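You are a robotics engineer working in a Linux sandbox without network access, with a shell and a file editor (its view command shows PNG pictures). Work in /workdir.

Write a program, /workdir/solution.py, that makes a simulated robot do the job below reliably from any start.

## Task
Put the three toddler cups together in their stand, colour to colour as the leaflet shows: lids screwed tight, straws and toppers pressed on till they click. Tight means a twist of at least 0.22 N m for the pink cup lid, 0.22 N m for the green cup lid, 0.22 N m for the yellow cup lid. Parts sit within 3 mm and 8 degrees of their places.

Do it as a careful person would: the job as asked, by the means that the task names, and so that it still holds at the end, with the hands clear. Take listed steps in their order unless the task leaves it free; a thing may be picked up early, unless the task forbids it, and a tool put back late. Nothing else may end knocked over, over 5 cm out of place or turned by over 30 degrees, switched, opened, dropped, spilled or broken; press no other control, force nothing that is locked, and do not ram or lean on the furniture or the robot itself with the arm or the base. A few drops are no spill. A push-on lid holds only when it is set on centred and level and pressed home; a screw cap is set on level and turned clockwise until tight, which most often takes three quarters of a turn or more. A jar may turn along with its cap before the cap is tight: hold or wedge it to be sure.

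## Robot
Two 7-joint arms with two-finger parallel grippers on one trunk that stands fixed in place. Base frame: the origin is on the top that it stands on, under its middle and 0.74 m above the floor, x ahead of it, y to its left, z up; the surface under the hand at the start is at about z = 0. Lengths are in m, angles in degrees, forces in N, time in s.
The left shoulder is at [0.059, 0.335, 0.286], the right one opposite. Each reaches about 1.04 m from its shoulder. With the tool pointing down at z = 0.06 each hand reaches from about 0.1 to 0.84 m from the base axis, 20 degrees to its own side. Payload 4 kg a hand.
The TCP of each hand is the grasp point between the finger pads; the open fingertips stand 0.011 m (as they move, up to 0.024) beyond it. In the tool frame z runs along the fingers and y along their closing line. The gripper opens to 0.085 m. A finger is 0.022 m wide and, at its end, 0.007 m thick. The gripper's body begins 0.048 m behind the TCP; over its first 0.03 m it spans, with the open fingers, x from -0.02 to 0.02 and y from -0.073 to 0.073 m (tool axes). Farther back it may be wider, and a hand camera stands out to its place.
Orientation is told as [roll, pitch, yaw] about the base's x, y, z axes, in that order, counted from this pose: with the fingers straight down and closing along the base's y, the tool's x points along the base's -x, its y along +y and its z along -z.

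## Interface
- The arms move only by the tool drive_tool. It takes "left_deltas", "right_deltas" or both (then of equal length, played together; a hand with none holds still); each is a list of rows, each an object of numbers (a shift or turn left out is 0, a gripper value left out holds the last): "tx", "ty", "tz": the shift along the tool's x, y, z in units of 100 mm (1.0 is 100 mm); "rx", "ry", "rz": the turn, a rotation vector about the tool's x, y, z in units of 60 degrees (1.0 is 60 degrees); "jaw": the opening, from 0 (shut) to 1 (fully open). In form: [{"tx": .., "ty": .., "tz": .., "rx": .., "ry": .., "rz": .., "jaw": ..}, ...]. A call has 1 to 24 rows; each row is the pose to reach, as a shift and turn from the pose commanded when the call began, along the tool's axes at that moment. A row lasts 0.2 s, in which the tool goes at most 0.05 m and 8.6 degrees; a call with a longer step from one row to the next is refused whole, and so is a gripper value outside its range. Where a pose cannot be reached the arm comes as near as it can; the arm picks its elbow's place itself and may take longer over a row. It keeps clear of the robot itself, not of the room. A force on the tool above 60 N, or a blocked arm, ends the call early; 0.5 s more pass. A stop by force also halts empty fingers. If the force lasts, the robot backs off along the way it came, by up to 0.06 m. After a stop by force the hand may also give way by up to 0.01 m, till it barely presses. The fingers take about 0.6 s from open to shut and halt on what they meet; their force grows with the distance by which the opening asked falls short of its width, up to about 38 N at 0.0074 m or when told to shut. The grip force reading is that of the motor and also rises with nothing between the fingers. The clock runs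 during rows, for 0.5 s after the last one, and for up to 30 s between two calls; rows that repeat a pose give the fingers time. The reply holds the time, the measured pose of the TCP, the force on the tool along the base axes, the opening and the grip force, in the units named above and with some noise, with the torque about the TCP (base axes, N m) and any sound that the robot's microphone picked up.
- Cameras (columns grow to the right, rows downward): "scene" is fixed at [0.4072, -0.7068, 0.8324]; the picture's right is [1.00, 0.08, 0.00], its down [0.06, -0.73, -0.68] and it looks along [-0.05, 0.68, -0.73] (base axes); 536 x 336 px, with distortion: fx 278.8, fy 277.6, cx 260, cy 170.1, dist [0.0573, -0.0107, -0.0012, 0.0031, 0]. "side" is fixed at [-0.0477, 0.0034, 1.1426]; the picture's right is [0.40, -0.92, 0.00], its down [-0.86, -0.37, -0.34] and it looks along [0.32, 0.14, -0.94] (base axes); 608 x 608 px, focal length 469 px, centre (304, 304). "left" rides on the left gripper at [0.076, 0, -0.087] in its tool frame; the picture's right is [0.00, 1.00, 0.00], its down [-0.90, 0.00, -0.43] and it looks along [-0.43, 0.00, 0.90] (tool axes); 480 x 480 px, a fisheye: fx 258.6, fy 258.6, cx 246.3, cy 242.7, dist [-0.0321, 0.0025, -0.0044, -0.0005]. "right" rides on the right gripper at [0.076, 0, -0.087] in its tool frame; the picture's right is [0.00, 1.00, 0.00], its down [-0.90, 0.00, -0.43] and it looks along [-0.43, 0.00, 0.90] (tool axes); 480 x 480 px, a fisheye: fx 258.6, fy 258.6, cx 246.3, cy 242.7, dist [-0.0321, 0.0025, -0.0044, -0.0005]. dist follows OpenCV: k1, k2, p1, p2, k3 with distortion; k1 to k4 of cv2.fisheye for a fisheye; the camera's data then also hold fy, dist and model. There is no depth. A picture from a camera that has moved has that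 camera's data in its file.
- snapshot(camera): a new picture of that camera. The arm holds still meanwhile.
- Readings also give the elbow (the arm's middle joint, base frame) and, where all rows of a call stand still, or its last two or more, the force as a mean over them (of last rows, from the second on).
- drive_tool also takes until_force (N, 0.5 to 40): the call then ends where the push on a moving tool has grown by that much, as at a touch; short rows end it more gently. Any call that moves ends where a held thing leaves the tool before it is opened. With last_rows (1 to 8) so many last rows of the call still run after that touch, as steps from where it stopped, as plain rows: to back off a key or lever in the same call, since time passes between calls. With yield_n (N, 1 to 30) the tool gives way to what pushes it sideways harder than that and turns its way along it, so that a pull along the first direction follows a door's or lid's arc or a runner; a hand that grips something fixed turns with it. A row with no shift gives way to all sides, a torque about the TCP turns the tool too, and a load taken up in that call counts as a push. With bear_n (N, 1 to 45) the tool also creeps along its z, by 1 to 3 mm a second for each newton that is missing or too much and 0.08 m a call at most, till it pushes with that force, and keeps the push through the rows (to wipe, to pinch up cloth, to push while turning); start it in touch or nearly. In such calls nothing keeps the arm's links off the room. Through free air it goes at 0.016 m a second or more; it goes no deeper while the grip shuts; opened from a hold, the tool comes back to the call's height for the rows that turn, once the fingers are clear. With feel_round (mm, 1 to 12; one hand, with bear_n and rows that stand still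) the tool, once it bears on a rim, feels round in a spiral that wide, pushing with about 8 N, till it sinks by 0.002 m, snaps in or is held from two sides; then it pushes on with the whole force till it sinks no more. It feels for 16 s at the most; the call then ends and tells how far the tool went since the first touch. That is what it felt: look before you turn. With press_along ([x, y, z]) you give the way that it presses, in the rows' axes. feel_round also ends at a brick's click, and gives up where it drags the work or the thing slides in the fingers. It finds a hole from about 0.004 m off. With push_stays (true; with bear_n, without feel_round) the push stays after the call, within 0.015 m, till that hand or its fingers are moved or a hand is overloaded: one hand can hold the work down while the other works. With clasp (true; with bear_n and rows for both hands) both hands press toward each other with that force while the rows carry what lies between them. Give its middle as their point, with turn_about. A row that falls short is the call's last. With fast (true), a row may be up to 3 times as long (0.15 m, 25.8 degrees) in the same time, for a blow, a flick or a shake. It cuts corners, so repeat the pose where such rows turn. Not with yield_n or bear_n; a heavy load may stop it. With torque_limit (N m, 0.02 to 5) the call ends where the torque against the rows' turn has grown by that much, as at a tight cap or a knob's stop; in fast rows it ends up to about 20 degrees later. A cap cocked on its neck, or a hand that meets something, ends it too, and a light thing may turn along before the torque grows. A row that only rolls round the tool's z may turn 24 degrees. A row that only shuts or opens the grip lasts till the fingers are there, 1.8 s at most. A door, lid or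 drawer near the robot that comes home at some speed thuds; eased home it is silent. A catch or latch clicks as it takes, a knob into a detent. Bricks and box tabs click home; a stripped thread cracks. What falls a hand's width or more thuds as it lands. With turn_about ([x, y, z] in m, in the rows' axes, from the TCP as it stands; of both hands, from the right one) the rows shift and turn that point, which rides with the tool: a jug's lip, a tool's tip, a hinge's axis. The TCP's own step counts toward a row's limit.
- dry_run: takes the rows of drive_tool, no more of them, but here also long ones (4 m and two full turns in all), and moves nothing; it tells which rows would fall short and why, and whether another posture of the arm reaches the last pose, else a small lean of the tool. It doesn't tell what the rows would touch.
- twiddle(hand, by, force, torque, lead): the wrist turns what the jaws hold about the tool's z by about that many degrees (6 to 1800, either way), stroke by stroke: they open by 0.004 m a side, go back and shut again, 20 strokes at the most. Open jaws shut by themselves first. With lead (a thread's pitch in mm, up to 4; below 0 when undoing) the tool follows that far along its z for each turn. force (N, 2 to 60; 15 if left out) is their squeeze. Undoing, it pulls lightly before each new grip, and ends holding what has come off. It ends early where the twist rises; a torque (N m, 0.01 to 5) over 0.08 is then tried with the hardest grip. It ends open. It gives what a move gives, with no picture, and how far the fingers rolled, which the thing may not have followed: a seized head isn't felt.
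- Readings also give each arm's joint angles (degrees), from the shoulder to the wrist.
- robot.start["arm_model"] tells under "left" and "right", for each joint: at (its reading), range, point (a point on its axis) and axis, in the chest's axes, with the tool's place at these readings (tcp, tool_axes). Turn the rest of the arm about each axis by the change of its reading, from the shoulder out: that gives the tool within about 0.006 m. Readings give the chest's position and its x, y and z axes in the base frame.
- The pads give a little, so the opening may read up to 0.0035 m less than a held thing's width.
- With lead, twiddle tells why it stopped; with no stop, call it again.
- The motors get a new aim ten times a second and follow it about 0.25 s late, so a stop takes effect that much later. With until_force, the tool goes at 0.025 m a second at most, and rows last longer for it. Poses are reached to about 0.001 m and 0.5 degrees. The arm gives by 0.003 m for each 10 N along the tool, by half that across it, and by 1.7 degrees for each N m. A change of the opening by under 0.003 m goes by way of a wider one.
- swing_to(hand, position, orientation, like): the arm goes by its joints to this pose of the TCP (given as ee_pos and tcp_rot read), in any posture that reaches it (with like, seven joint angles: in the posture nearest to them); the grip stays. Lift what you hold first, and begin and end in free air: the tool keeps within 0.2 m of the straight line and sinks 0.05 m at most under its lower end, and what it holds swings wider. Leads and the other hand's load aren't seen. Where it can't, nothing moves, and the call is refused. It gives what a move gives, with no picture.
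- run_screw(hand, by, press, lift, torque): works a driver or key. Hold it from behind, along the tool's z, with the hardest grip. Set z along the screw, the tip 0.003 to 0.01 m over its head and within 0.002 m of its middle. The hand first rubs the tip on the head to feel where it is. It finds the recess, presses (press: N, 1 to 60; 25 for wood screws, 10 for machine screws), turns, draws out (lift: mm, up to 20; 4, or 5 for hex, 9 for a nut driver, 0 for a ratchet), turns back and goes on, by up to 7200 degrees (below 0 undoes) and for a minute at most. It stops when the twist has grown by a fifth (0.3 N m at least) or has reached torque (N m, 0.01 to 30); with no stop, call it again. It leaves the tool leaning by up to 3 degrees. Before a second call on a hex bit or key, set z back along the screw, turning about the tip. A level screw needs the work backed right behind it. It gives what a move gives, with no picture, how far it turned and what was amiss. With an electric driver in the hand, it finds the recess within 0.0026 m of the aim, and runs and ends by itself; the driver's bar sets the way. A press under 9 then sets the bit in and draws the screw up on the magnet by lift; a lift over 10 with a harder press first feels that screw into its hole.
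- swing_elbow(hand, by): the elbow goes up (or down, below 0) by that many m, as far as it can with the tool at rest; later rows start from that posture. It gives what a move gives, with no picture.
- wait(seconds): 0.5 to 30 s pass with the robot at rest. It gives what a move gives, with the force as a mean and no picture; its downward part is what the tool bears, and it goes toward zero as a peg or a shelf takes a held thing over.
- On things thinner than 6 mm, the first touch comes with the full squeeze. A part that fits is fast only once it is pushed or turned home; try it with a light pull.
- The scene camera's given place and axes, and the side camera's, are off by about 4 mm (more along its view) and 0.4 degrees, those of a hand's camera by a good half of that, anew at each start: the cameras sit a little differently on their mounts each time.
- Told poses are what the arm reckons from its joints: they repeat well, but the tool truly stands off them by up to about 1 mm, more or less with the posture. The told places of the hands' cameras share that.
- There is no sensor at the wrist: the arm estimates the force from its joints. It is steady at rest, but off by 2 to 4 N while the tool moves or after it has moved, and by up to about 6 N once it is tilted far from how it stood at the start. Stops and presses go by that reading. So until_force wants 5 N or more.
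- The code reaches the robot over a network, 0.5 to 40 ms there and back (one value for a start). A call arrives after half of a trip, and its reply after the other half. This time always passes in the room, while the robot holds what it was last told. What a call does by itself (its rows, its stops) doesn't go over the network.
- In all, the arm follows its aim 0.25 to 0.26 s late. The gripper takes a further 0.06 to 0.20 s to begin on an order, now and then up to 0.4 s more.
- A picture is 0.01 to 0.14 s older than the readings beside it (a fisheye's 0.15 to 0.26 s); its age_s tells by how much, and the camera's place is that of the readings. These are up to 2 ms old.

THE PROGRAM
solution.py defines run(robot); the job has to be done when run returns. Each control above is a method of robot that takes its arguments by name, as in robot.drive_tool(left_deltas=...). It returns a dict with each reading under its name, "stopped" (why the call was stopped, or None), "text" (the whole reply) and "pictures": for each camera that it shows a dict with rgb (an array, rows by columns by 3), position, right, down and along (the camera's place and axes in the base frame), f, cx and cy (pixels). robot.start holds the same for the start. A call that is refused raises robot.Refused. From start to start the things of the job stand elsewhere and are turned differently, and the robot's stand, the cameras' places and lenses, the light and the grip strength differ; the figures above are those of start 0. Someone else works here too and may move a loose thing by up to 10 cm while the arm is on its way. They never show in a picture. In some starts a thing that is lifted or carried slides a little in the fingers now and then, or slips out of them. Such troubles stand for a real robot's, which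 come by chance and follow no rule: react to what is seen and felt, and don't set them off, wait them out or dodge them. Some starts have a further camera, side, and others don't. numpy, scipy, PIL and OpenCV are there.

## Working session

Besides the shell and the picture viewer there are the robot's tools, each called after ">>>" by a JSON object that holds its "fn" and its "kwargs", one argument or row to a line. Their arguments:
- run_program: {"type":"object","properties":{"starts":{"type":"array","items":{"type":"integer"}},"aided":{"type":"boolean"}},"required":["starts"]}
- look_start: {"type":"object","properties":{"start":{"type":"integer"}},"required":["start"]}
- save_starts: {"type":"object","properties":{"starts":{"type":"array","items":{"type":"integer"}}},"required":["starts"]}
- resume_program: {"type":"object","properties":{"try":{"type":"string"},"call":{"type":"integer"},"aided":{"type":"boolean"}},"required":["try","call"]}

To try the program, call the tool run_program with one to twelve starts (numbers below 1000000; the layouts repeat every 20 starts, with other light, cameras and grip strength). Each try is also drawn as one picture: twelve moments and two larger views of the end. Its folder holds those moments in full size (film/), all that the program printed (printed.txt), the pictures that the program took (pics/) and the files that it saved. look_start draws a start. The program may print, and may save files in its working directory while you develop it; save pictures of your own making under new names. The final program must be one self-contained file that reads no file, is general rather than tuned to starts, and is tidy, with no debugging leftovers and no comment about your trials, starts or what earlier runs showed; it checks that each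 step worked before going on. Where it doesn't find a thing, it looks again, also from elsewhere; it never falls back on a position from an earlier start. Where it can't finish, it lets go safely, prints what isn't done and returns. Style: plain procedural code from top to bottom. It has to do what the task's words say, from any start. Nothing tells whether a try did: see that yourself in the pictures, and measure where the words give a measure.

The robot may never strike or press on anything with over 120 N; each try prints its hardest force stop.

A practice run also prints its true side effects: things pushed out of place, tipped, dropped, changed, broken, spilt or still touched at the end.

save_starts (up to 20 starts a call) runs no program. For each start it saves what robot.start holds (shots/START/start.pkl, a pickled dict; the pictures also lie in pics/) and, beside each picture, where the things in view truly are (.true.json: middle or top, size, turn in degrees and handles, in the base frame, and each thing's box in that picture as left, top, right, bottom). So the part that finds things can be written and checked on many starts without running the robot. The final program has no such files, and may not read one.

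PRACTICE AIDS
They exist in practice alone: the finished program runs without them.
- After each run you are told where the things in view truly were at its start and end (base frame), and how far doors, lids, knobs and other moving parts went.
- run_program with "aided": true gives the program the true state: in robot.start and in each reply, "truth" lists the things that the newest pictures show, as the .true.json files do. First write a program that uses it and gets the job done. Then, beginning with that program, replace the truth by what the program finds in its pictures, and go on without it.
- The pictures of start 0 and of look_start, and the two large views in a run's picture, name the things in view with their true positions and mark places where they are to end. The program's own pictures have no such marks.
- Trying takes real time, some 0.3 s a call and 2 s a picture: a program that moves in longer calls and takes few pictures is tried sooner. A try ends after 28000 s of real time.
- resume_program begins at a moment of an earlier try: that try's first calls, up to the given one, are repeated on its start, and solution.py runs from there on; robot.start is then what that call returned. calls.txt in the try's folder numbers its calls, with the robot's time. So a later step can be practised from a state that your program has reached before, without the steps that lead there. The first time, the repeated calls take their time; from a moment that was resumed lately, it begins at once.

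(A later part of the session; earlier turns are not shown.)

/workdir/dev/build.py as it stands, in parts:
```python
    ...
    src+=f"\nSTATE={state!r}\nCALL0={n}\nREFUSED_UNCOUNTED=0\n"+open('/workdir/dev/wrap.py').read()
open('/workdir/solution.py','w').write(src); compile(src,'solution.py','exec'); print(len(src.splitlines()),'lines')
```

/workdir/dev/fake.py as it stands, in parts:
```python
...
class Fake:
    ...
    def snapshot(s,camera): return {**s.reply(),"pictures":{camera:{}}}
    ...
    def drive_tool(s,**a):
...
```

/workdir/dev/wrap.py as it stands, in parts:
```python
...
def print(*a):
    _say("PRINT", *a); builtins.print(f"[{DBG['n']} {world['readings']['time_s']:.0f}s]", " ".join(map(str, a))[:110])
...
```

```bash
cd /workdir && ls runs/019_start216 | grep -v "^pic_\|^world_"; cat runs/019_start216/printed.txt | tail -20; python3 - <<'E'
import pickle,re,numpy as np
for run,N in (('runs/019_start216',1288),('runs/019_start219',1106)):
    C=pickle.load(open(run+'/calls.pkl','rb'))
    for n,name,a,r in C:
        if N-5<=n<=N+3:
            h=a.get('hand') or ('left' if 'left_deltas' in a else 'right')
            rows=a.get(h+'_deltas')
            T=[(t['name'][:8],t['centre'],t.get('tilt')) for t in r.get('truth') or [] if 'topper' in t['name'] or 'drinking' in t['name']]
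            print(n,name,h,rows and (len(rows),{k:round(v,3) for k,v in rows[-1].items()}),{k:v for k,v in a.items() if 'deltas' not in k},r.get('time_s'),r.get(h+'_ee_pos'),r.get(h+'_ft_force'),r.get(h+'_width'),r.get('stopped'),re.findall('heard[^\n]*',r['text']))
            print('      ',T)
    print()
E
```

```text
calls.pkl
calls.txt
film
film.png
log.txt
pics
printed.txt
solution.py
[882 1302s] green topper: the fingers missed it
[977 1441s] green topper: there is no way to take hold of it
[1036 1544s] green topper: there is no way to take hold of it
[1093 1635s] green topper: there is no way to take hold of it
[1145 1720s] green topper: there is no way to take hold of it
[1214 1830s] green topper: stopped (left hand): the held thing left the tool; the commanded pose is now the measured one
[1297 1949s] All three cups are together.
1283 drive_tool left (3, {'tx': -0.087, 'ty': -0.003, 'tz': 0.088, 'rx': 0.003, 'ry': -0.006, 'rz': -0.001}) {'until_force': 8} 1926.7 [0.33, 0.1088, 0.2261] [-1.5, 0.4, 2.4] 0.0271 None []
       [('pink dri', [0.31, 0.2, 0.155], 0), ('rabbit t', [0.31, 0.2, 0.195], 0), ('green dr', [0.322, 0.1, 0.155], 0), ('frog top', [0.322, 0.101, 0.207], 2)]
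1284 drive_tool left (1, {'tx': -0.0, 'ty': -0.006, 'tz': 0.003, 'rx': 0.004, 'ry': 0.006, 'rz': -0.004}) {} 1927.5 [0.3302, 0.1078, 0.2261] [-1.8, 0.7, 1.2] 0.0271 None []
       [('pink dri', [0.31, 0.2, 0.155], 0), ('rabbit t', [0.31, 0.2, 0.195], 0), ('green dr', [0.322, 0.1, 0.155], 0), ('frog top', [0.322, 0.1, 0.207], 1)]
1285 drive_tool left (1, {'tx': -0.004, 'ty': 0.003, 'tz': -0.001, 'rx': -0.001, 'ry': -0.006, 'rz': 0.005}) {} 1928.2 [0.3301, 0.109, 0.2249] [-2.4, 0.1, 1.5] 0.0271 None []
       [('pink dri', [0.31, 0.2, 0.155], 0), ('rabbit t', [0.31, 0.2, 0.195], 0), ('green dr', [0.322, 0.1, 0.155], 0), ('frog top', [0.323, 0.101, 0.206], 1)]
1286 drive_tool left (1, {'tx': 0.01, 'ty': -0.007, 'tz': -0.003, 'rx': -0.008, 'ry': -0.001, 'rz': 0.0}) {} 1928.9 [0.3314, 0.1076, 0.2266] [-2.9, 0.1, 1.1] 0.0271 None []
       [('pink dri', [0.31, 0.2, 0.155], 0), ('rabbit t', [0.31, 0.2, 0.195], 0), ('green dr', [0.322, 0.1, 0.155], 0), ('frog top', [0.324, 0.1, 0.208], 2)]
1287 drive_tool left (24, {'tx': -0.169, 'ty': -0.001, 'tz': 0.17, 'rx': 0.0, 'ry': 0.0, 'rz': 0.0}) {'until_force': 7} 1934.0 [0.3304, 0.1071, 0.2072] [-2.3, -0.5, 3.6] 0.0271 stopped in row 23 (left hand): the force on the tool changed by as much as was asked; the commanded pose now lies on the row's line, as far along as the tool got ['heard: snap']
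       [('pink dri', [0.31, 0.2, 0.155], 0), ('rabbit t', [0.31, 0.2, 0.195], 0), ('green dr', [0.323, 0.1, 0.155], 0), ('frog top', [0.323, 0.1, 0.188], 1)]
1288 drive_tool left (1, {'jaw': 0.531}) {} 1934.9 [0.3308, 0.1077, 0.2069] [-2.3, -0.6, 1.8] 0.0453 None ['heard: pop']
       [('pink dri', [0.31, 0.2, 0.155], 0), ('rabbit t', [0.31, 0.2, 0.195], 0), ('green dr', [0.323, 0.101, 0.155], 0), ('frog top', [0.323, 0.101, 0.188], 0)]
1289 drive_tool left (5, {'tx': -0.0, 'ty': 0.0, 'tz': -0.5, 'rx': 0.0, 'ry': 0.0, 'rz': 0.0}) {} 1936.4 [0.3564, 0.1328, 0.2425] [-3.7, -0.6, -0.8] 0.0453 None []
       [('pink dri', [0.31, 0.2, 0.155], 0), ('rabbit t', [0.31, 0.2, 0.195], 0), ('green dr', [0.323, 0.101, 0.155], 0), ('frog top', [0.323, 0.101, 0.188], 0)]
1290 drive_tool left (1, {'jaw': 0.588}) {} 1937.3 [0.3554, 0.1329, 0.2425] [-3.3, -0.2, 0.0] 0.0499 None []
       [('pink dri', [0.31, 0.2, 0.155], 0), ('rabbit t', [0.31, 0.2, 0.195], 0), ('green dr', [0.323, 0.101, 0.155], 0), ('frog top', [0.323, 0.101, 0.188], 0)]
1291 swing_to left None {'hand': 'left', 'position': [0.30789464761275276, 0.11109380528648742, 0.3734410949642503], 'orientation': [1.2512500814452223, 3.17533598103229, 41.607051924188674], 'like': [11.17717840667325, 4.110238096775305, -30.0, 90.66112412369904, -0.9381993264178732, 87.42168620634055, 97.3404920129654]} 1939.9 [0.3076, 0.1113, 0.3731] [-1.5, -1.4, -1.6] 0.0499 None []
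       [('pink dri', [0.31, 0.2, 0.155], 0), ('rabbit t', [0.31, 0.2, 0.195], 0), ('green dr', [0.323, 0.101, 0.155], 0), ('frog top', [0.323, 0.101, 0.188], 0)]

1101 drive_tool right (3, {'tx': -0.001, 'ty': 0.001, 'tz': 0.118, 'rx': -0.0, 'ry': 0.002, 'rz': -0.003}) {'until_force': 8} 1744.2 [0.2848, -0.1824, 0.2262] [2.4, 1.3, 2.0] 0.0272 None []
       [('pink dri', [0.273, 0.021, 0.155], 0), ('rabbit t', [0.273, 0.021, 0.195], 0), ('green dr', [0.556, -0.54, 0.026], 0), ('frog top', [0.202, 0.12, 0.022], 0)]
1102 drive_tool right (1, {'tx': 0.002, 'ty': 0.003, 'tz': 0.004, 'rx': 0.002, 'ry': -0.01, 'rz': 0.005}) {} 1744.9 [0.2849, -0.1825, 0.2251] [1.6, 0.7, 2.1] 0.0272 None []
       [('pink dri', [0.273, 0.021, 0.155], 0), ('rabbit t', [0.273, 0.021, 0.195], 0), ('green dr', [0.556, -0.54, 0.026], 0), ('frog top', [0.202, 0.12, 0.022], 0)]
1103 drive_tool right (1, {'tx': 0.003, 'ty': 0.002, 'tz': -0.007, 'rx': 0.0, 'ry': 0.002, 'rz': 0.005}) {} 1745.6 [0.2853, -0.1814, 0.2261] [1.4, -0.2, 2.6] 0.0272 None []
       [('pink dri', [0.273, 0.021, 0.155], 0), ('rabbit t', [0.273, 0.021, 0.195], 0), ('green dr', [0.556, -0.54, 0.026], 0), ('frog top', [0.202, 0.12, 0.022], 0)]
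1104 drive_tool right (1, {'tx': -0.006, 'ty': -0.005, 'tz': 0.003, 'rx': -0.0, 'ry': 0.002, 'rz': -0.003}) {} 1746.4 [0.2848, -0.1822, 0.2262] [1.8, 0.4, 1.6] 0.0272 None []
       [('pink dri', [0.273, 0.021, 0.155], 0), ('rabbit t', [0.273, 0.021, 0.195], 0), ('green dr', [0.556, -0.54, 0.026], 0), ('frog top', [0.202, 0.12, 0.022], 0)]
1105 drive_tool right (24, {'tx': 0.0, 'ty': 0.0, 'tz': 0.24, 'rx': 0.0, 'ry': 0.0, 'rz': 0.0}) {'until_force': 7} 1751.4 [0.2849, -0.1818, 0.2073] [0.2, -1.1, 2.4] 0.0272 stopped in row 22 (right hand): the force on the tool changed by as much as was asked; the commanded pose now lies on the row's line, as far along as the tool got ['heard: snap']
       [('pink dri', [0.273, 0.021, 0.155], 0), ('rabbit t', [0.273, 0.021, 0.195], 0), ('green dr', [0.556, -0.54, 0.026], 0), ('frog top', [0.202, 0.12, 0.022], 0)]
1106 drive_tool right (1, {'jaw': 0.532}) {} 1752.9 [0.2857, -0.1823, 0.2071] [0.4, 0.4, 1.4] 0.0456 None ['heard: pop']
       [('pink dri', [0.273, 0.021, 0.155], 0), ('rabbit t', [0.273, 0.021, 0.195], 0), ('green dr', [0.556, -0.54, 0.026], 0), ('frog top', [0.202, 0.12, 0.022], 0)]
1107 drive_tool right (5, {'tx': 0.0, 'ty': 0.0, 'tz': -0.5, 'rx': 0.0, 'ry': 0.0, 'rz': 0.0}) {} 1754.5 [0.2845, -0.1826, 0.2574] [0.5, 0.6, -0.7] 0.0456 None []
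       [('pink dri', [0.273, 0.021, 0.155], 0), ('rabbit t', [0.273, 0.021, 0.195], 0), ('green dr', [0.556, -0.54, 0.026], 0), ('frog top', [0.202, 0.12, 0.022], 0)]
1108 drive_tool right (1, {'jaw': 0.588}) {} 1755.4 [0.2845, -0.1826, 0.2574] [0.4, 1.0, -0.6] 0.0508 None []
       [('pink dri', [0.273, 0.021, 0.155], 0), ('rabbit t', [0.273, 0.021, 0.195], 0), ('green dr', [0.556, -0.54, 0.026], 0), ('frog top', [0.202, 0.12, 0.022], 0)]
1109 swing_to right None {'hand': 'right', 'position': [0.27751856793710894, -0.15160645525266614, 0.26890317207626413], 'orientation': [0.0, 0.0, -75.19999999999997], 'like': [39.35621264748778, -0.7718076852670492, 0.0, 114.83594316708547, 0.0, 65.93586451818157, 65.44378735251223]} 1756.6 [0.2771, -0.1516, 0.2687] [-0.4, 0.5, 0.6] 0.0508 None []
       [('pink dri', [0.273, 0.021, 0.155], 0), ('rabbit t', [0.273, 0.021, 0.195], 0), ('green dr', [0.556, -0.54, 0.026], 0), ('frog top', [0.202, 0.12, 0.022], 0)]
```

```bash
cd /workdir && cat > dev/pops.py <<'E'
import pickle,re,sys,glob,numpy as np
for run in sys.argv[1:]:
    try: C=pickle.load(open(run+'/calls.pkl','rb'))
    except Exception: continue
    L=open(run+'/log.txt').read().splitlines(); fits=[(int(l[1:].split()[0]),' '.join(l.split()[4:6])) for l in L if '=== FIT' in l]
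    out=[]
    for i,(n,name,a,r) in enumerate(C):
        hd=re.findall('heard: ([^\n]*)',r['text'])
        if hd:
            h=a.get('hand') or ('left' if 'left_deltas' in a else 'right'); rows=a.get(h+'_deltas')
            who=[w for k,w in fits if k<n][-1]
            kind='jaw' if rows and 'jaw' in rows[0] else 'feel' if 'feel_round' in a else 'uf%s'%a['until_force'] if 'until_force' in a else name[:5]
            rot=r[h+'_tcp_rot']
            out.append(f"   {n} {who:14s} {kind:6s} {hd} z {r[h+'_ee_pos'][2]:.4f} Fz {r[h+'_ft_force'][2]} tilt {max(abs(rot[0]),abs(rot[1])):.0f} {'STOP' if r.get('stopped') else ''} dz next {C[i+1][3][h+'_ee_pos'][2]-r[h+'_ee_pos'][2]:.4f} F next {C[i+1][3][h+'_ft_force'][2]}")
    print(run); print('\n'.join(out))
E
python3 dev/pops.py runs/019_* | grep -v "straw.*snap" | cut -c1-140
```

```text
runs/019_start201
   898 pink topper    uf7    ['snap'] z 0.2068 Fz 1.5 tilt 0 STOP dz next -0.0002 F next 0.2
   938 green topper   uf7    ['snap'] z 0.2065 Fz 2.5 tilt 0 STOP dz next -0.0001 F next 1.3
   977 yellow topper  uf7    ['snap, pop'] z 0.2065 Fz 2.7 tilt 0 STOP dz next 0.0000 F next 2.5
runs/019_start203
   151 yellow boot    swing  ['thud'] z 0.1700 Fz 1.6 tilt 14 STOP dz next -0.0001 F next 0.0
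   981 pink topper    uf7    ['snap'] z 0.2074 Fz -0.1 tilt 0 STOP dz next -0.0002 F next -1.4
   1020 green topper   uf7    ['snap'] z 0.2076 Fz 3.0 tilt 0 STOP dz next -0.0001 F next 2.2
   1059 yellow topper  uf7    ['snap'] z 0.2092 Fz 3.0 tilt 15 STOP dz next -0.0001 F next 1.9
runs/019_start206
   857 pink topper    uf7    ['snap'] z 0.2101 Fz 0.9 tilt 15 STOP dz next 0.0000 F next 0.0
   897 green topper   uf7    ['snap'] z 0.2088 Fz 2.2 tilt 15 STOP dz next -0.0003 F next 1.1
   936 yellow topper  uf7    ['snap'] z 0.2073 Fz 1.0 tilt 0 STOP dz next 0.0000 F next -0.3
runs/019_start208
   881 pink topper    uf7    ['snap, pop'] z 0.2098 Fz -1.6 tilt 30 STOP dz next 0.0000 F next -2.8
   919 green topper   uf7    ['snap, pop'] z 0.2086 Fz -0.2 tilt 15 STOP dz next -0.0002 F next -1.4
   958 yellow topper  uf7    ['snap, pop'] z 0.2062 Fz 0.8 tilt 0 STOP dz next -0.0001 F next -0.3
runs/019_start209
   921 pink topper    uf7    ['snap'] z 0.2095 Fz 2.9 tilt 16 STOP dz next 0.0000 F next 1.7
   960 green topper   uf7    ['snap'] z 0.2075 Fz 1.6 tilt 0 STOP dz next -0.0001 F next 1.7
   1000 yellow topper  uf7    ['snap'] z 0.2116 Fz 3.4 tilt 30 STOP dz next -0.0001 F next 2.7
runs/019_start213
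   899 pink topper    uf7    ['snap'] z 0.2084 Fz 1.5 tilt 45 STOP dz next -0.0001 F next 0.5
   934 green topper   uf7    ['snap, pop'] z 0.2087 Fz 3.0 tilt 15 STOP dz next -0.0001 F next 2.5
   970 yellow topper  uf7    ['snap'] z 0.2067 Fz 1.7 tilt 0 STOP dz next -0.0001 F next 1.3
runs/019_start215
   924 pink topper    uf7    ['snap'] z 0.2077 Fz 0.8 tilt 0 STOP dz next -0.0001 F next -0.3
   965 green topper   uf7    ['snap'] z 0.2101 Fz 2.0 tilt 30 STOP dz next -0.0002 F next 1.3
   1004 yellow topper  uf7    ['snap'] z 0.2061 Fz 1.8 tilt 0 STOP dz next -0.0002 F next -0.1
runs/019_start216
   858 pink topper    uf7    ['snap'] z 0.2097 Fz 2.6 tilt 30 STOP dz next -0.0001 F next 2.0
   957 yellow topper  uf7    ['snap'] z 0.2092 Fz 2.1 tilt 15 STOP dz next -0.0003 F next 0.2
   1214 green topper   swing  ['thud'] z 0.1837 Fz -0.7 tilt 10 STOP dz next 0.0001 F next -0.7
   1287 green topper   uf7    ['snap'] z 0.2072 Fz 3.6 tilt 45 STOP dz next -0.0003 F next 1.8
   1288 green topper   jaw    ['pop'] z 0.2069 Fz 1.8 tilt 45  dz next 0.0356 F next -0.8
runs/019_start218
   881 pink topper    uf7    ['snap'] z 0.2090 Fz 1.6 tilt 15 STOP dz next 0.0000 F next 0.9
   919 green topper   uf7    ['snap'] z 0.2108 Fz 1.7 tilt 30 STOP dz next 0.0000 F next 0.5
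   958 yellow topper  uf7    ['snap'] z 0.2075 Fz 1.3 tilt 0 STOP dz next -0.0001 F next 0.8
runs/019_start219
   915 pink straw     swing  ['thud'] z 0.1907 Fz 0.2 tilt 0  dz next 0.0001 F next 0.2
   1067 pink topper    uf7    ['snap'] z 0.2078 Fz 2.4 tilt 0 STOP dz next -0.0001 F next 1.7
   1105 yellow topper  uf7    ['snap'] z 0.2073 Fz 2.4 tilt 0 STOP dz next -0.0002 F next 1.4
   1106 yellow topper  jaw    ['pop'] z 0.2071 Fz 1.4 tilt 0  dz next 0.0503 F next -0.7
```

```bash
cd /workdir && python3 dev/pops.py runs/018_* runs/016* | grep  -B1 "pop" | cut -c1-140; tail -5 runs/019_start216/calls.txt; ls runs/0*/ -d | head -30 | tr '\n' ' '
```

```text
   816 yellow straw   uf7    ['snap'] z 0.1749 Fz 1.0 tilt 15 STOP dz next -0.0001 F next 0.2
   855 pink topper    uf7    ['snap, pop'] z 0.2077 Fz -0.8 tilt 0 STOP dz next -0.0004 F next -1.4
--
   1097 green topper   uf7    ['snap'] z 0.2074 Fz 1.4 tilt 0 STOP dz next -0.0002 F next 2.3
   1098 green topper   jaw    ['pop'] z 0.2072 Fz 2.3 tilt 0  dz next 0.0503 F next -0.5
--
   1091 yellow straw   uf7    ['snap'] z 0.1737 Fz -0.8 tilt 0 STOP dz next -0.0001 F next -1.6
   1129 pink topper    uf7    ['snap, pop'] z 0.2073 Fz 0.0 tilt 0 STOP dz next 0.0001 F next -0.6
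   1168 green topper   uf7    ['snap, pop'] z 0.2071 Fz 1.2 tilt 0 STOP dz next 0.0000 F next -0.4
--
   1722 green topper   uf7    ['snap'] z 0.2077 Fz -0.7 tilt 0 STOP dz next -0.0001 F next -1.9
   1754 yellow topper  uf7    ['snap, pop'] z 0.2090 Fz 0.6 tilt 30 STOP dz next -0.0001 F next -0.9
1292 1942.6 s swing_to
1293 1943.6 s wait
1294 1943.6 s snapshot
1295 1945.8 s swing_to
1296 1949.1 s swing_to
runs/002_start0/ runs/003_start8/ runs/004_start8/ runs/005_start28/ runs/006_start28/ runs/007_start28/ runs/008_start28/ runs/009_start28/ runs/010_start28/ runs/011_start100/ runs/011_start105/ runs/012_start101/ runs/012_start102/ runs/012_start103/ runs/013_start104/ runs/013_start105/ runs/013_start106/ runs/013_start107/ runs/013_start108/ runs/013_start109/ runs/013_start110/ runs/013_start111/ runs/013_start112/ runs/014_start113/ runs/014_start114/ runs/014_start115/ runs/014_start116/ runs/014_start117/ runs/014_start118/ runs/014_start119/ Traceback (most recent call last):
  File "/workdir/dev/pops.py", line 5, in <module>
    L=open(run+'/log.txt').read().splitlines(); fits=[(int(l[1:].split()[0]),' '.join(l.split()[4:6])) for l in L if '=== FIT' in l]
      ~~~~^^^^^^^^^^^^^^^^
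FileNotFoundError: [Errno 2] No such file or directory: 'runs/016_start0/log.txt'
```

```bash
cd /workdir && for r in runs/00[3-9]* runs/010*; do echo $r $(tail -1 $r/calls.txt) $(head -2 $r/calls.txt | tr '\n' ' '); done; grep -n "pop\|snap" runs/00*/printed.txt runs/010*/printed.txt | cut -c1-260
```

```text
runs/003_start8 121 176.6 s swing_to 1 4.0 s swing_to 2 15.6 s swing_to
runs/004_start8 131 119.0 s snapshot 1 1.3 s drive_tool 2 5.3 s drive_tool
runs/005_start28 116 126.9 s snapshot 1 0.8 s drive_tool 2 12.2 s swing_to
runs/006_start28 144 167.8 s snapshot 1 0.8 s drive_tool 2 12.2 s swing_to
runs/007_start28 174 204.1 s snapshot 1 0.8 s drive_tool 2 12.2 s swing_to
runs/008_start28 237 251.0 s snapshot 1 0.8 s drive_tool 2 12.2 s swing_to
runs/009_start28 231 243.6 s snapshot 1 0.8 s drive_tool 2 12.2 s swing_to
runs/010_start28 316 340.0 s drive_tool 1 0.8 s drive_tool 2 12.2 s swing_to
runs/010_start28/printed.txt:10:  z 0.1740 [0.3172, 0.1555, 0.1763] [-1.8 -1.   3.6] ['heard: snap']
runs/010_start28/printed.txt:32:  z 0.1980 [0.3167, 0.1552, 0.1976] [ 0.1 -0.6  0.1] ['heard: snap']
runs/010_start28/printed.txt:38:  z 0.1860 [0.3182, 0.1535, 0.196] [-2.9 -0.4 22.7] ['heard: pop']
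runs/010_start28/printed.txt:53:    swing(h,p-R[:,2]*0.05+[0,0,0.33-z],R); move(h,p,R,jaw=1); snap(h,name); move(h,p-R[:,2]*0.05+[0,0,0.33-z],R)
```

```bash
cd /workdir && cat runs/010_start28/printed.txt | cut -c1-200 | head -60; sed -n 225,316p runs/010_start28/calls.txt | tr '\n' ';'; tail -60 runs/010_start28/solution.py
```

```text
grip straw
right 267.2 [0.3143, -0.3744, 0.0477] [0.1, -0.3, -90.1] F [0.2, -3.6, -1.4] T [0.47, 0.03, -0.06] w 0.008 23.9 [140.8, -30.1, 147.6, 141.7, 53.8, 19.8, 48.3]
  z 0.1880 [0.3175, 0.1547, 0.1875] [-2.  -0.7  1.2] []
  z 0.1860 [0.3174, 0.1547, 0.1863] [-2.4  0.5  0.9] []
  z 0.1840 [0.3174, 0.1548, 0.1837] [-2.6  0.3  0. ] []
  z 0.1820 [0.3173, 0.155, 0.1827] [-2.4  0.1  0.9] []
  z 0.1800 [0.3172, 0.1552, 0.1798] [-2.1  1.   0.5] []
  z 0.1780 [0.3173, 0.1552, 0.178] [-1.8  0.3  1.6] []
  z 0.1760 [0.3172, 0.1552, 0.1775] [-1.7 -0.3  2.9] []
  z 0.1740 [0.3172, 0.1555, 0.1763] [-1.8 -1.   3.6] ['heard: snap']
  z 0.1720 [0.3172, 0.1553, 0.1762] [-1.7 -0.7  6.8] []
  z 0.1700 [0.3172, 0.1555, 0.1762] [-2.2 -1.1 11.5] []
  z 0.1680 [0.3172, 0.1557, 0.1761] [-1.9 -0.9 14.6] []
  z 0.1660 [0.3173, 0.1559, 0.1761] [-2.  -2.1 17.6] []
  z 0.1640 [0.3174, 0.1561, 0.176] [-2.5 -3.5 19.8] []
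  z 0.1620 [0.3174, 0.1564, 0.176] [-4.4 -3.8 23.7] []
  z 0.1600 [0.3174, 0.1568, 0.1761] [-4.9 -2.8 27. ] []
   TRUE green cup lid [0.318, 0.156, 0.12] -20.0 1 [0.101, 0.139]
   TRUE green drinking straw [0.318, 0.156, 0.155] 128.0 1 [0.129, 0.181]
   TRUE green cup lid [0.317, 0.155, 0.12] -20.0 0 [0.101, 0.138]
   TRUE green drinking straw [0.317, 0.155, 0.155] 128.0 0 [0.129, 0.181]
grip frog
left 311.1 [0.5211, 0.4835, 0.0306] [0.2, 0.3, -90.0] F [0.2, 0.7, -0.6] T [0.04, -0.03, -0.02] w 0.0268 23.8 [-17.8, 43.9, 0.9, 98.3, -0.6, 37.5, -71.0]
  z 0.2140 [0.3173, 0.1551, 0.2138] [-0.5  0.3  0.5] []
  z 0.2120 [0.317, 0.1551, 0.2116] [-0.7  0.6  0.8] []
  z 0.2100 [0.3169, 0.1551, 0.2094] [-0.7  0.3  1. ] []
  z 0.2080 [0.317, 0.155, 0.2079] [-0.4 -0.2  1.2] []
  z 0.2060 [0.3169, 0.1551, 0.2058] [-0.9 -0.7  1.3] []
  z 0.2040 [0.317, 0.1553, 0.2037] [-0.5 -0.7  1.1] []
  z 0.2020 [0.3173, 0.1549, 0.2023] [-0.4 -0.8  1. ] []
  z 0.2000 [0.3173, 0.1551, 0.2] [-0.5 -0.8  0.8] []
  z 0.1980 [0.3167, 0.1552, 0.1976] [ 0.1 -0.6  0.1] ['heard: snap']
  z 0.1960 [0.3167, 0.1548, 0.1969] [-1.1 -0.9  3.2] []
  z 0.1940 [0.3169, 0.1546, 0.1969] [-1.6 -0.4  7.4] []
  z 0.1920 [0.3172, 0.1539, 0.1969] [-2.6 -0.2 12.5] []
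  z 0.1900 [0.3171, 0.1539, 0.1968] [-2.2 -0.2 16.8] []
  z 0.1880 [0.3176, 0.1535, 0.1967] [-2.7  0.2 21.2] []
  z 0.1860 [0.3182, 0.1535, 0.196] [-2.9 -0.4 22.7] ['heard: pop']
  z 0.1840 [0.3181, 0.1531, 0.1948] [-3.6  0.1 25.6] []
   TRUE green drinking straw [0.318, 0.153, 0.154] 129.0 1 [0.128, 0.18]
   TRUE frog topper [0.318, 0.152, 0.188] -58.0 1 [0.166, 0.209]
   TRUE green drinking straw [0.318, 0.153, 0.156] 129.0 0 [0.13, 0.182]
   TRUE frog topper [0.318, 0.153, 0.189] -58.0 0 [0.168, 0.211]
Traceback (most recent call last):
  File "solution.py", line 118, in run
    lowview(h,[0.188,0.263],0.10,130,'boot_side',0.0)
    ~~~~~~~^^^^^^^^^^^^^^^^^^^^^^^^^^^^^^^^^^^^^^^^^^
  File "solution.py", line 105, in lowview
    swing(h,p-R[:,2]*0.05+[0,0,0.33-z],R); move(h,p,R,jaw=1); snap(h,name); move(h,p-R[:,2]*0.05+[0,0,0.33-z],R)
    ~~~~~^^^^^^^^^^^^^^^^^^^^^^^^^^^^^^^^
  File "solution.py", line 73, in swing
    return call('swing_to',hand=h,position=[float(x) for x in p],orientation=[float(x) for x in rpy_of(R)],like=[float(x) for x in q])
  File "solution.py", line 9, in call
    r=getattr(S['robot'],name)(**k)
225 239.5 s snapshot;226 240.5 s drive_tool;227 241.5 s wait;228 241.5 s snapshot;229 242.6 s drive_tool;230 243.6 s wait;231 243.6 s snapshot;232 245.1 s drive_tool;233 246.2 s drive_tool;234 247.8 s drive_tool;235 250.9 s swing_to;236 253.8 s swing_to;237 255.7 s drive_tool;238 255.7 s snapshot;239 257.6 s drive_tool;240 262.2 s swing_to;241 264.4 s drive_tool;242 264.4 s snapshot;243 265.4 s drive_tool;244 266.1 s drive_tool;245 266.1 s snapshot;246 267.2 s drive_tool;247 269.6 s drive_tool;248 269.6 s snapshot;249 274.2 s swing_to;250 275.2 s drive_tool;251 275.2 s snapshot;252 275.9 s drive_tool;253 276.9 s wait;254 277.6 s drive_tool;255 278.3 s drive_tool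;256 279.0 s drive_tool;257 279.8 s drive_tool;258 280.5 s drive_tool;259 281.2 s drive_tool;260 281.9 s drive_tool;261 282.6 s drive_tool;262 283.3 s drive_tool;263 284.0 s drive_tool;264 284.7 s drive_tool;265 285.4 s drive_tool;266 286.1 s drive_tool;267 286.9 s drive_tool;268 287.6 s drive_tool;269 287.6 s snapshot;270 289.1 s drive_tool;271 290.0 s drive_tool;272 290.0 s snapshot;273 290.0 s snapshot;274 291.0 s drive_tool;275 297.4 s swing_to;276 300.5 s swing_to;277 302.0 s drive_tool;278 302.0 s snapshot;279 303.3 s drive_tool;280 306.4 s swing_to;281 307.7 s drive_tool;282 307.8 s snapshot;283 308.7 s drive_tool;284 309.4 s drive_tool;285 309.4 s snapshot;286 311.1 s drive_tool;287 312.8 s drive_tool;288 312.8 s snapshot;289 316.2 s swing_to;290 316.2 s snapshot;291 317.1 s drive_tool;292 318.1 s wait;293 318.8 s drive_tool;294 319.5 s drive_tool;295 320.2 s drive_tool;296 320.9 s drive_tool;297 321.7 s drive_tool;298 322.4 s drive_tool;299 323.1 s drive_tool;300 323.8 s drive_tool;301 324.5 s drive_tool;302 325.2 s drive_tool;303 325.9 s drive_tool;304 326.6 s drive_tool;305 327.4 s drive_tool;306 328.1 s drive_tool;307 328.9 s drive_tool;308 329.6 s drive_tool;309 329.6 s snapshot;310 331.9 s drive_tool;311 333.0 s drive_tool;312 333.0 s snapshot;313 337.8 s swing_to;314 338.9 s drive_tool;315 338.9 s snapshot;316 340.0 s drive_tool;    if abs(c)>1: return []
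    q4=np.arccos(c); al=np.arccos((UP*UP+L*L-FORE*FORE)/(2*UP*L))
    v=np.array([0,0,1.])-u*u[2]; v/=np.linalg.norm(v); out=[]
    for sw in sws:
        n=v*np.cos(np.radians(sw))+np.cross(u,v)*np.sin(np.radians(sw))
        z=u*np.cos(al)+n*np.sin(al); y=np.cross(n,u); M=np.c_[np.cross(y,z),y,z]
        a=zyz(M)[0]
        for b in zyz((M@Ry(q4)).T@R@Rz(np.pi)):
            q=np.degrees([-sg*a[0],a[1],sg*a[2],q4,sg*b[0],b[1],sg*b[2]]); q=(q+180)%360-180
            m=(LIM-np.abs(q)).min()
            if m>2: out.append((abs(sw)*0.5+max(0,20-m)*2+abs(q[4])*0.1,q))
    return [q for _,q in sorted(out,key=lambda t:t[0])]
def swing(h,p,R):
    q=iks(h,p,R)[0]
    return call('swing_to',hand=h,position=[float(x) for x in p],orientation=[float(x) for x in rpy_of(R)],like=[float(x) for x in q])
def tool(yaw,pitch=0,roll=0): return rot_of([roll,pitch,yaw])
def aim(h,cam,target,up=(0,0,1)):
    al=np.array(target,float)-cam; al/=np.linalg.norm(al); dn=np.array(up,float)-al*(al@up); dn/=np.linalg.norm(dn)
    C=np.array([[0,1,0],[-0.9026,0,-0.4305],[-0.4305,0,0.9026]]).T
    R=np.c_[np.cross(dn,al),dn,al]@C.T
    return np.array(cam)-R@np.array([0.076,0,-0.087]),R
def other(h): return 'left' if h=='right' else 'right'
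HOME={'left':[0.36,0.45,0.3],'right':[0.36,-0.35,0.3]}
YAW={'left':-90,'right':90}
def home(h): p,R=pose(h); move(h,[p[0],p[1],0.3]); swing(h,HOME[h],tool(YAW[h]))
def tr(*names,cam='side'):
    r=call('snapshot',camera=cam)
    for t in r.get('truth',[]):
        if any(n in t['name'] for n in names) and ('seal' not in t['name'] or t['centre'][2]>0.04): print('   TRUE',t['name'],t['centre'],t['yaw'],t['tilt'],t['foot_top_z'])
def extra(r): return [l for l in r['text'].split('\n') if not l.startswith(('left_','right_','time_s','chest','left joints','right joints'))]
def pick(h,p,R,name,op=0.9):
    p=np.array(p)
    swing(h,[p[0],p[1],0.27],R); move(h,p+[0,0,0.08],R,jaw=op); snap(h,name+'_hover')
    move(h,p+[0,0,0.01],R); move(h,p,R); snap(h,name+'_at'); grip(h,0); print('grip',name); show(h)
    move(h,[p[0],p[1],0.27],R); snap(h,name+'_held')
def down(h,p,R,z0,z1,step=0.002,fmax=15):
    move(h,[p[0],p[1],z0],R); f0=np.array(call('wait',seconds=0.5)[h+'_ft_force'])
    z=z0
    while z>z1:
        z-=step; r=call('drive_tool',**{h+'_deltas':[{'tz':step*10}]}); f=np.array(r[h+'_ft_force'])-f0
        print('  z %.4f'%z,r[h+'_ee_pos'],np.round(f,1),extra(r))
        if f[2]>fmax: break
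def ringpos():
    a=np.radians(-87); return np.array([0.311,0.153])+0.006*np.array([-np.sin(a),np.cos(a)])
def lowview(h,xy,z,yaw,name,back=0.02):
    R=tool(yaw,-60); p=np.array([xy[0],xy[1],z])-R[:,2]*back
    swing(h,p-R[:,2]*0.05+[0,0,0.33-z],R); move(h,p,R,jaw=1); snap(h,name); move(h,p-R[:,2]*0.05+[0,0,0.33-z],R)
def run(robot):
    init(robot); h='right'; o='left'; c=[0.317,0.155]
    move(h,[0.317,0.154,0.3]); p,R=pose(o); move(o,p-R[:,2]*0.08); move(o,p-R[:,2]*0.08+[0,0,0.22]); swing(o,HOME[o],tool(-90))
    lowview(h,[0.314,-0.375],0.085,-90,'straw_side',0.0)
    pick(h,[0.314,-0.375,0.047],tool(-90),'straw',0.5)
    swing(h,[c[0],c[1],0.27],tool(-90)); move(h,[c[0],c[1],0.21]); snap(h,'straw_over')
    down(h,c,tool(-90),0.190,0.16,0.002,25); tr('green drinking','green cup lid',cam=h); grip(h,0.5); move(h,[c[0],c[1],0.24]);  tr('green drinking','green cup lid',cam=h); snap(h,'straw_in'); home(h)
    lowview(o,c,0.20,-90,'straw_on')
    pick(o,[0.521,0.483,0.03],tool(-90),'frog',0.6)
    swing(o,[c[0],c[1],0.28],tool(-90)); snap(o,'frog_over')
    down(o,c,tool(-90),0.216,0.18,0.002,25); tr('green drinking','frog',cam=o); grip(o,0.6); move(o,[c[0],c[1],0.3]); tr('green drinking','frog',cam=o)
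    lowview(o,c,0.24,-90,'frog_on')
    lowview(h,[0.188,0.263],0.10,130,'boot_side',0.0)
```

```bash
cd /workdir && cp solution.py dev/solution_v3_debug.py && cat > dev/exp_pop.py <<'E'
import re, numpy as np
from scipy.spatial.transform import Rotation
def run(robot):
    h='left'; S={'r':robot.start}
    def axes(): return Rotation.from_euler('xyz',S['r'][h+'_tcp_rot'],degrees=True).as_matrix()@np.diag([-1.,1,-1])
    def mv(d=(0,0,0),rot=(0,0,0),tag='',quiet=False):
        A=axes(); t=np.array(d)/1000@A/.1; w=np.array(rot)@A/60
        r=S['r']=robot.drive_tool(left_deltas=[dict(zip(('tx','ty','tz','rx','ry','rz'),map(float,[*t,*w])))])
        hd=re.findall('heard: ([^\n]*)',r['text'])
        if not quiet or hd: print(tag,np.round(1000*(np.array(r[h+'_ee_pos'])-[.317,.155,.197]),1).tolist(),r[h+'_ft_force'],r[h+'_torque'][:2],hd or '',r['stopped'] or '')
        return ' '.join(hd),r[h+'_ft_force'][2]
    def tr():
        r=robot.snapshot(camera=h)
        print('  TRUE',[(t['name'][:8],t['centre'],t['tilt']) for t in r.get('truth',[]) if t['name'][:8] in('green dr','frog top')])
    def pull(tag):
        z=0
        for k in range(10):
            hd,f=mv((0,0,1),tag=tag); z+=1
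            if 'pop' in hd: break
        mv((0,0,6),tag=tag+' +6'); tr(); return z+6
    def push(tag,z):
        mv((0,0,-(z-3)),tag=tag,quiet=True)
        for k in range(9):
            hd,f=mv((0,0,-.7),tag=tag)
            if f>5 or 'snap' in hd and f>1.5: break
    tr(); z=pull('pullA'); push('pushA',z); tr()
    x=0
    for k in range(8):
        hd,f=mv((.6,0,0),tag='side'); x+=.6
        if 'pop' in hd: break
    tr(); mv((-x,0,0),tag='back'); z=pull('pullB'); push('pushB',z); tr()
    x=0
    for k in range(8):
        hd,f=mv(rot=(0,.7,0),tag='tilt'); x+=.7
        if 'pop' in hd: break
    tr(); mv(rot=(0,-x,0),tag='back'); z=pull('pullC')
E
cp dev/exp_pop.py solution.py
```

```text
(no output)
```

>>> {"fn": "resume_program", "kwargs": {
  "try": "010_start28",
  "call": 302,
  "aided": true
}}

```text
start 28: the program ran to its end; ended at 367 s after 67 calls; force stops 0; side effects: sc green topper is still touched; picture: runs/020_start28/film.png
truly, at the start (base frame, m): bamboo cup stand middle [0.311, 0.153, 0.013], turned -87.0 degrees; pink cup boot middle [0.188, 0.263, 0.017], turned 55.0 degrees; pink toddler cup middle [0.373, 0.44, 0.052], turned 41.0 degrees; straw seal middle [0.482, -0.222, 0.019], turned 155.0 degrees; green cup boot middle [0.271, 0.429, 0.021], turned 103.0 degrees; green toddler cup middle [0.402, 0.574, 0.052], turned -160.0 degrees; straw seal middle [0.413, -0.215, 0.053], turned -90.0 degrees; yellow cup boot middle [0.3, 0.57, 0.021], turned -19.0 degrees; yellow toddler cup middle [0.538, 0.606, 0.048], turned 73.0 degrees; straw seal middle [0.173, -0.209, 0.019], turned 155.0 degrees; pink cup lid middle [0.075, -0.227, 0.019], turned -129.0 degrees; pink drinking straw middle [0.083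, -0.054, 0.026], turned -104.0 degrees; rabbit topper middle [0.178, 0.465, 0.032], turned 47.0 degrees; green cup lid middle [0.358, -0.138, 0.023], turned -19.0 degrees; green drinking straw middle [0.314, -0.375, 0.026], turned 128.0 degrees; frog topper middle [0.521, 0.483, 0.022], turned -59.0 degrees
truly, at the end (base frame, m): bamboo cup stand middle [0.311, 0.153, 0.013], turned -87.0 degrees; pink cup boot middle [0.188, 0.263, 0.017], turned 55.0 degrees; pink toddler cup middle [0.373, 0.44, 0.052], turned 42.0 degrees; straw seal middle [0.481, -0.222, 0.019], turned 155.0 degrees; green cup boot middle [0.271, 0.429, 0.021], turned 103.0 degrees; green toddler cup middle [0.316, 0.153, 0.066], turned 63.0 degrees; straw seal middle [0.316, 0.154, 0.079], turned 131.0 degrees; yellow cup boot middle [0.316, 0.154, 0.032], turned 5.0 degrees; yellow toddler cup middle [0.538, 0.606, 0.048], turned 73.0 degrees; straw seal middle [0.173, -0.21, 0.019], turned 155.0 degrees; pink cup lid middle [0.075, -0.227, 0.019], turned -129.0 degrees; pink drinking straw middle [0.083, -0.054, 0.026], turned -104.0 degrees; rabbit topper middle [0.178, 0.465, 0.032], turned 48.0 degrees; green cup lid middle [0.316, 0.153, 0.12], turned -20.0 degrees; green drinking straw middle [0.317, 0.154, 0.169], turned 129.0 degrees; frog topper middle [0.317, 0.154, 0.202], turned -58.0 degrees
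[0.04, 0.11]  
side [2.1, -0.8, -0.1] [-0.5, 0.7, 5.5] [0.08, 0.09] ['pop'] 
  TRUE [('green dr', [0.319, 0.153, 0.155], 0), ('frog top', [0.319, 0.153, 0.188], 0)]
back [0.7, -0.3, -0.2] [1.2, 0.3, 4.8] [0.14, 0.08]  
pullB [0.2, -0.4, -0.1] [1.5, 0.5, 3.5] [-0.03, 0.01]  
pullB [0.0, -0.3, -0.1] [0.9, 0.8, 1.4] [0.0, 0.08]  
pullB [0.0, -0.1, 1.3] [1.3, 1.5, 1.1] [-0.05, 0.06]  
pullB [0.1, -0.4, 2.2] [1.2, 1.4, 0.5] [-0.15, 0.0]  
pullB [0.0, -0.4, 3.3] [0.8, 1.5, 0.9] [-0.18, 0.07]  
pullB [0.2, -0.3, 4.1] [1.1, 1.6, 1.0] [-0.09, 0.13]  
pullB [0.0, -0.4, 5.2] [1.1, 1.1, 0.8] [-0.06, 0.02]  
pullB [0.1, -0.2, 6.2] [0.9, 1.1, 0.6] [0.01, 0.05]  
pullB [0.2, -0.3, 6.9] [0.6, 0.8, 0.5] [0.03, -0.09]  
pullB [0.3, -0.6, 8.2] [1.0, 0.5, 0.3] [0.06, 0.12]  
pullB +6 [-0.2, -0.4, 13.8] [0.9, 0.4, -0.3] [0.14, 0.07]  
  TRUE [('green dr', [0.317, 0.154, 0.168], 0), ('frog top', [0.317, 0.154, 0.202], 0)]
pushB [0.2, -0.4, 0.9] [0.1, 0.9, 2.9] [0.08, 0.03]  
pushB [0.3, -0.3, -0.2] [0.4, 1.0, 3.1] [0.07, -0.02]  
pushB [0.2, -0.3, -0.2] [0.4, 0.9, 3.0] [0.08, -0.03]  
pushB [0.5, -0.4, -0.2] [-0.1, 1.2, 5.4] [-0.01, -0.01]  
  TRUE [('green dr', [0.317, 0.154, 0.155], 0), ('frog top', [0.318, 0.154, 0.188], 0)]
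tilt [0.1, -0.7, -0.1] [0.8, 1.3, 5.1] [0.07, -0.14]  
tilt [0.2, 0.1, 0.0] [1.0, 0.0, 5.0] [0.03, -0.29]  
tilt [0.3, 0.0, 0.2] [1.1, 0.6, 4.8] [-0.03, -0.21]  
tilt [0.7, -0.2, 0.2] [1.5, 1.2, 4.3] [-0.01, -0.15]  
tilt [0.9, -0.4, 0.4] [2.4, 1.1, 4.8] [-0.06, -0.07]  
tilt [1.1, -0.6, 0.6] [2.2, 0.8, 4.9] [0.18, -0.09]  
tilt [1.1, -0.7, 0.6] [3.0, 0.7, 6.2] [0.19, -0.03]  
tilt [1.8, -0.8, 0.7] [3.0, 0.6, 6.7] [0.02, -0.15]  
  TRUE [('green dr', [0.315, 0.154, 0.156], 5), ('frog top', [0.318, 0.153, 0.189], 5)]
back [-0.1, -0.7, -0.1] [-1.5, 1.0, 5.8] [0.03, 0.07]  
pullC [-0.6, -0.1, 0.0] [-0.6, 0.4, 3.1] [0.01, -0.02]  
pullC [-0.8, -0.2, 0.1] [-0.2, 0.2, 0.7] [0.03, 0.0]  
pullC [0.3, 0.0, 1.4] [0.1, 0.2, 0.1] [0.03, 0.0]  
pullC [0.2, 0.0, 1.5] [0.4, 0.2, -0.2] [0.05, 0.02]  
pullC [0.0, 0.1, 2.5] [0.5, 0.1, -0.6] [0.04, 0.02]  
pullC [0.0, 0.1, 3.8] [0.4, 0.1, -0.5] [0.07, 0.04]  
pullC [-0.1, -0.1, 4.6] [0.2, 0.3, -0.5] [0.07, -0.01]  
pullC [-0.2, 0.0, 5.7] [0.4, 0.2, -0.6] [0.11, 0.06]  
pullC [-0.3, -0.2, 6.7] [0.6, 0.4, -0.8] [0.05, 0.0]  
pullC [-0.2, 0.2, 7.8] [0.9, 0.5, -0.5] [0.04, -0.01]  
pullC +6 [0.0, -0.2, 13.7] [0.4, 0.7, -0.5] [0.04, 0.06]  
  TRUE [('green dr', [0.317, 0.154, 0.169], 0), ('frog top', [0.317, 0.154, 0.202], 0)]
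```

```bash
cd /workdir; head -40 runs/020_start28/printed.txt
```

```text
  TRUE [('green dr', [0.317, 0.154, 0.155], 0), ('frog top', [0.317, 0.154, 0.188], 0)]
pullA [-0.4, -0.1, 0.1] [-0.1, 1.3, 0.2] [-0.08, -0.01]  
pullA [-0.4, -0.1, 0.7] [0.1, 1.2, -1.6] [-0.1, -0.06]  
pullA [-0.3, -0.1, 1.4] [0.3, 1.4, -1.7] [-0.06, -0.05]  
pullA [-0.2, 0.0, 2.5] [0.5, 1.4, -1.8] [-0.11, 0.04]  
pullA [-0.1, -0.2, 3.5] [0.1, 1.1, -1.5] [-0.02, -0.11]  
pullA [-0.3, -0.2, 4.5] [0.1, 1.8, -2.0] [-0.19, -0.03]  
pullA [-0.1, 0.1, 5.4] [0.0, 1.6, -2.0] [-0.22, -0.03]  
pullA [-0.3, 0.0, 6.2] [0.4, 1.4, -1.9] [-0.23, -0.03]  
pullA [-0.5, -0.1, 7.2] [0.5, 1.7, -1.5] [-0.21, 0.04]  
pullA [-0.5, 0.2, 8.5] [0.2, 1.9, -1.3] [-0.28, -0.04]  
pullA +6 [-0.3, -0.3, 14.8] [0.2, 1.5, -0.6] [-0.05, -0.01]  
  TRUE [('green dr', [0.317, 0.154, 0.169], 0), ('frog top', [0.317, 0.154, 0.203], 0)]
pushA [-0.1, -0.1, 1.4] [1.1, 0.5, -1.2] [-0.07, 0.11]  
pushA [-0.2, -0.1, 0.7] [1.0, 0.5, -1.3] [0.03, 0.07]  
pushA [-0.2, -0.1, 0.1] [0.8, 0.5, -0.1] [0.07, 0.14]  
pushA [-0.1, -0.2, -0.1] [0.9, 0.4, 2.4] [0.07, 0.12]  
pushA [0.0, -0.3, -0.1] [1.1, 0.5, 3.0] [0.13, 0.17]  
pushA [0.2, -0.4, -0.1] [0.8, 0.8, 5.2] [0.09, 0.28]  
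  TRUE [('green dr', [0.317, 0.154, 0.155], 0), ('frog top', [0.317, 0.154, 0.188], 0)]
side [0.2, -0.4, -0.1] [0.9, 0.8, 5.2] [0.04, 0.23]  
side [0.9, -0.5, -0.2] [-0.1, 0.7, 5.9] [0.05, 0.24]  
side [1.0, -0.6, -0.2] [-0.3, 0.7, 5.8] [0.04, 0.11]  
side [2.1, -0.8, -0.1] [-0.5, 0.7, 5.5] [0.08, 0.09] ['pop'] 
  TRUE [('green dr', [0.319, 0.153, 0.155], 0), ('frog top', [0.319, 0.153, 0.188], 0)]
back [0.7, -0.3, -0.2] [1.2, 0.3, 4.8] [0.14, 0.08]  
pullB [0.2, -0.4, -0.1] [1.5, 0.5, 3.5] [-0.03, 0.01]  
pullB [0.0, -0.3, -0.1] [0.9, 0.8, 1.4] [0.0, 0.08]  
pullB [0.0, -0.1, 1.3] [1.3, 1.5, 1.1] [-0.05, 0.06]  
pullB [0.1, -0.4, 2.2] [1.2, 1.4, 0.5] [-0.15, 0.0]  
pullB [0.0, -0.4, 3.3] [0.8, 1.5, 0.9] [-0.18, 0.07]  
pullB [0.2, -0.3, 4.1] [1.1, 1.6, 1.0] [-0.09, 0.13]  
pullB [0.0, -0.4, 5.2] [1.1, 1.1, 0.8] [-0.06, 0.02]  
pullB [0.1, -0.2, 6.2] [0.9, 1.1, 0.6] [0.01, 0.05]  
pullB [0.2, -0.3, 6.9] [0.6, 0.8, 0.5] [0.03, -0.09]  
pullB [0.3, -0.6, 8.2] [1.0, 0.5, 0.3] [0.06, 0.12]  
pullB +6 [-0.2, -0.4, 13.8] [0.9, 0.4, -0.3] [0.14, 0.07]  
  TRUE [('green dr', [0.317, 0.154, 0.168], 0), ('frog top', [0.317, 0.154, 0.202], 0)]
pushB [0.2, -0.4, 0.9] [0.1, 0.9, 2.9] [0.08, 0.03]  
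pushB [0.3, -0.3, -0.2] [0.4, 1.0, 3.1] [0.07, -0.02]  
```

```bash
cd /workdir
python3 - <<'E'
s=open('/workdir/dev/exp_pop.py').read()
i=s.index("    def tr():")
s=s[:i]+'''    def tr():
        r=robot.snapshot(camera=h)
        print('  TRUE',[(t['name'][6:12],[round(1000*c) for c in t['centre']],t['tilt']) for t in r.get('truth',[]) if t['name'][:11] in('green drink','frog topper','green toddl','green cup l')])
    def to(p,tag,quiet=False):
        d=np.array(p)-1000*(np.array(S['r'][h+'_ee_pos'])-[.317,.155,.197]); return mv(d,tag=tag,quiet=quiet)
    def test(tag):
        mv((0,0,4),tag=tag,quiet=True); mv((0,0,4),tag=tag); tr(); mv((0,0,-6),quiet=True,tag=tag); mv((0,0,-2),tag=tag)
    test('pull0')
    x=0
    for k in range(8):
        hd,f=mv((.6,0,0),tag='side'); x+=.6
        if 'pop' in hd: break
    mv((-x,0,0),tag='back'); z=0
    for k in range(5): hd,f=mv((0,0,-1.2),tag='press'); z+=1.2
    mv((0,0,z),tag='ease'); test('pull1')
    mv((0,0,30),tag='out'); tr(); mv((0,0,-20),tag='in'); mv((0,0,-7),tag='in'); z=3
    for k in range(8): hd,f=mv((0,0,-1),tag='in'); z-=1
    mv((0,0,-z),tag='ease'); test('pull2')
'''
open('/workdir/dev/exp_pop2.py','w').write(s); open('/workdir/solution.py','w').write(s)
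E
```

```text
(no output)
```

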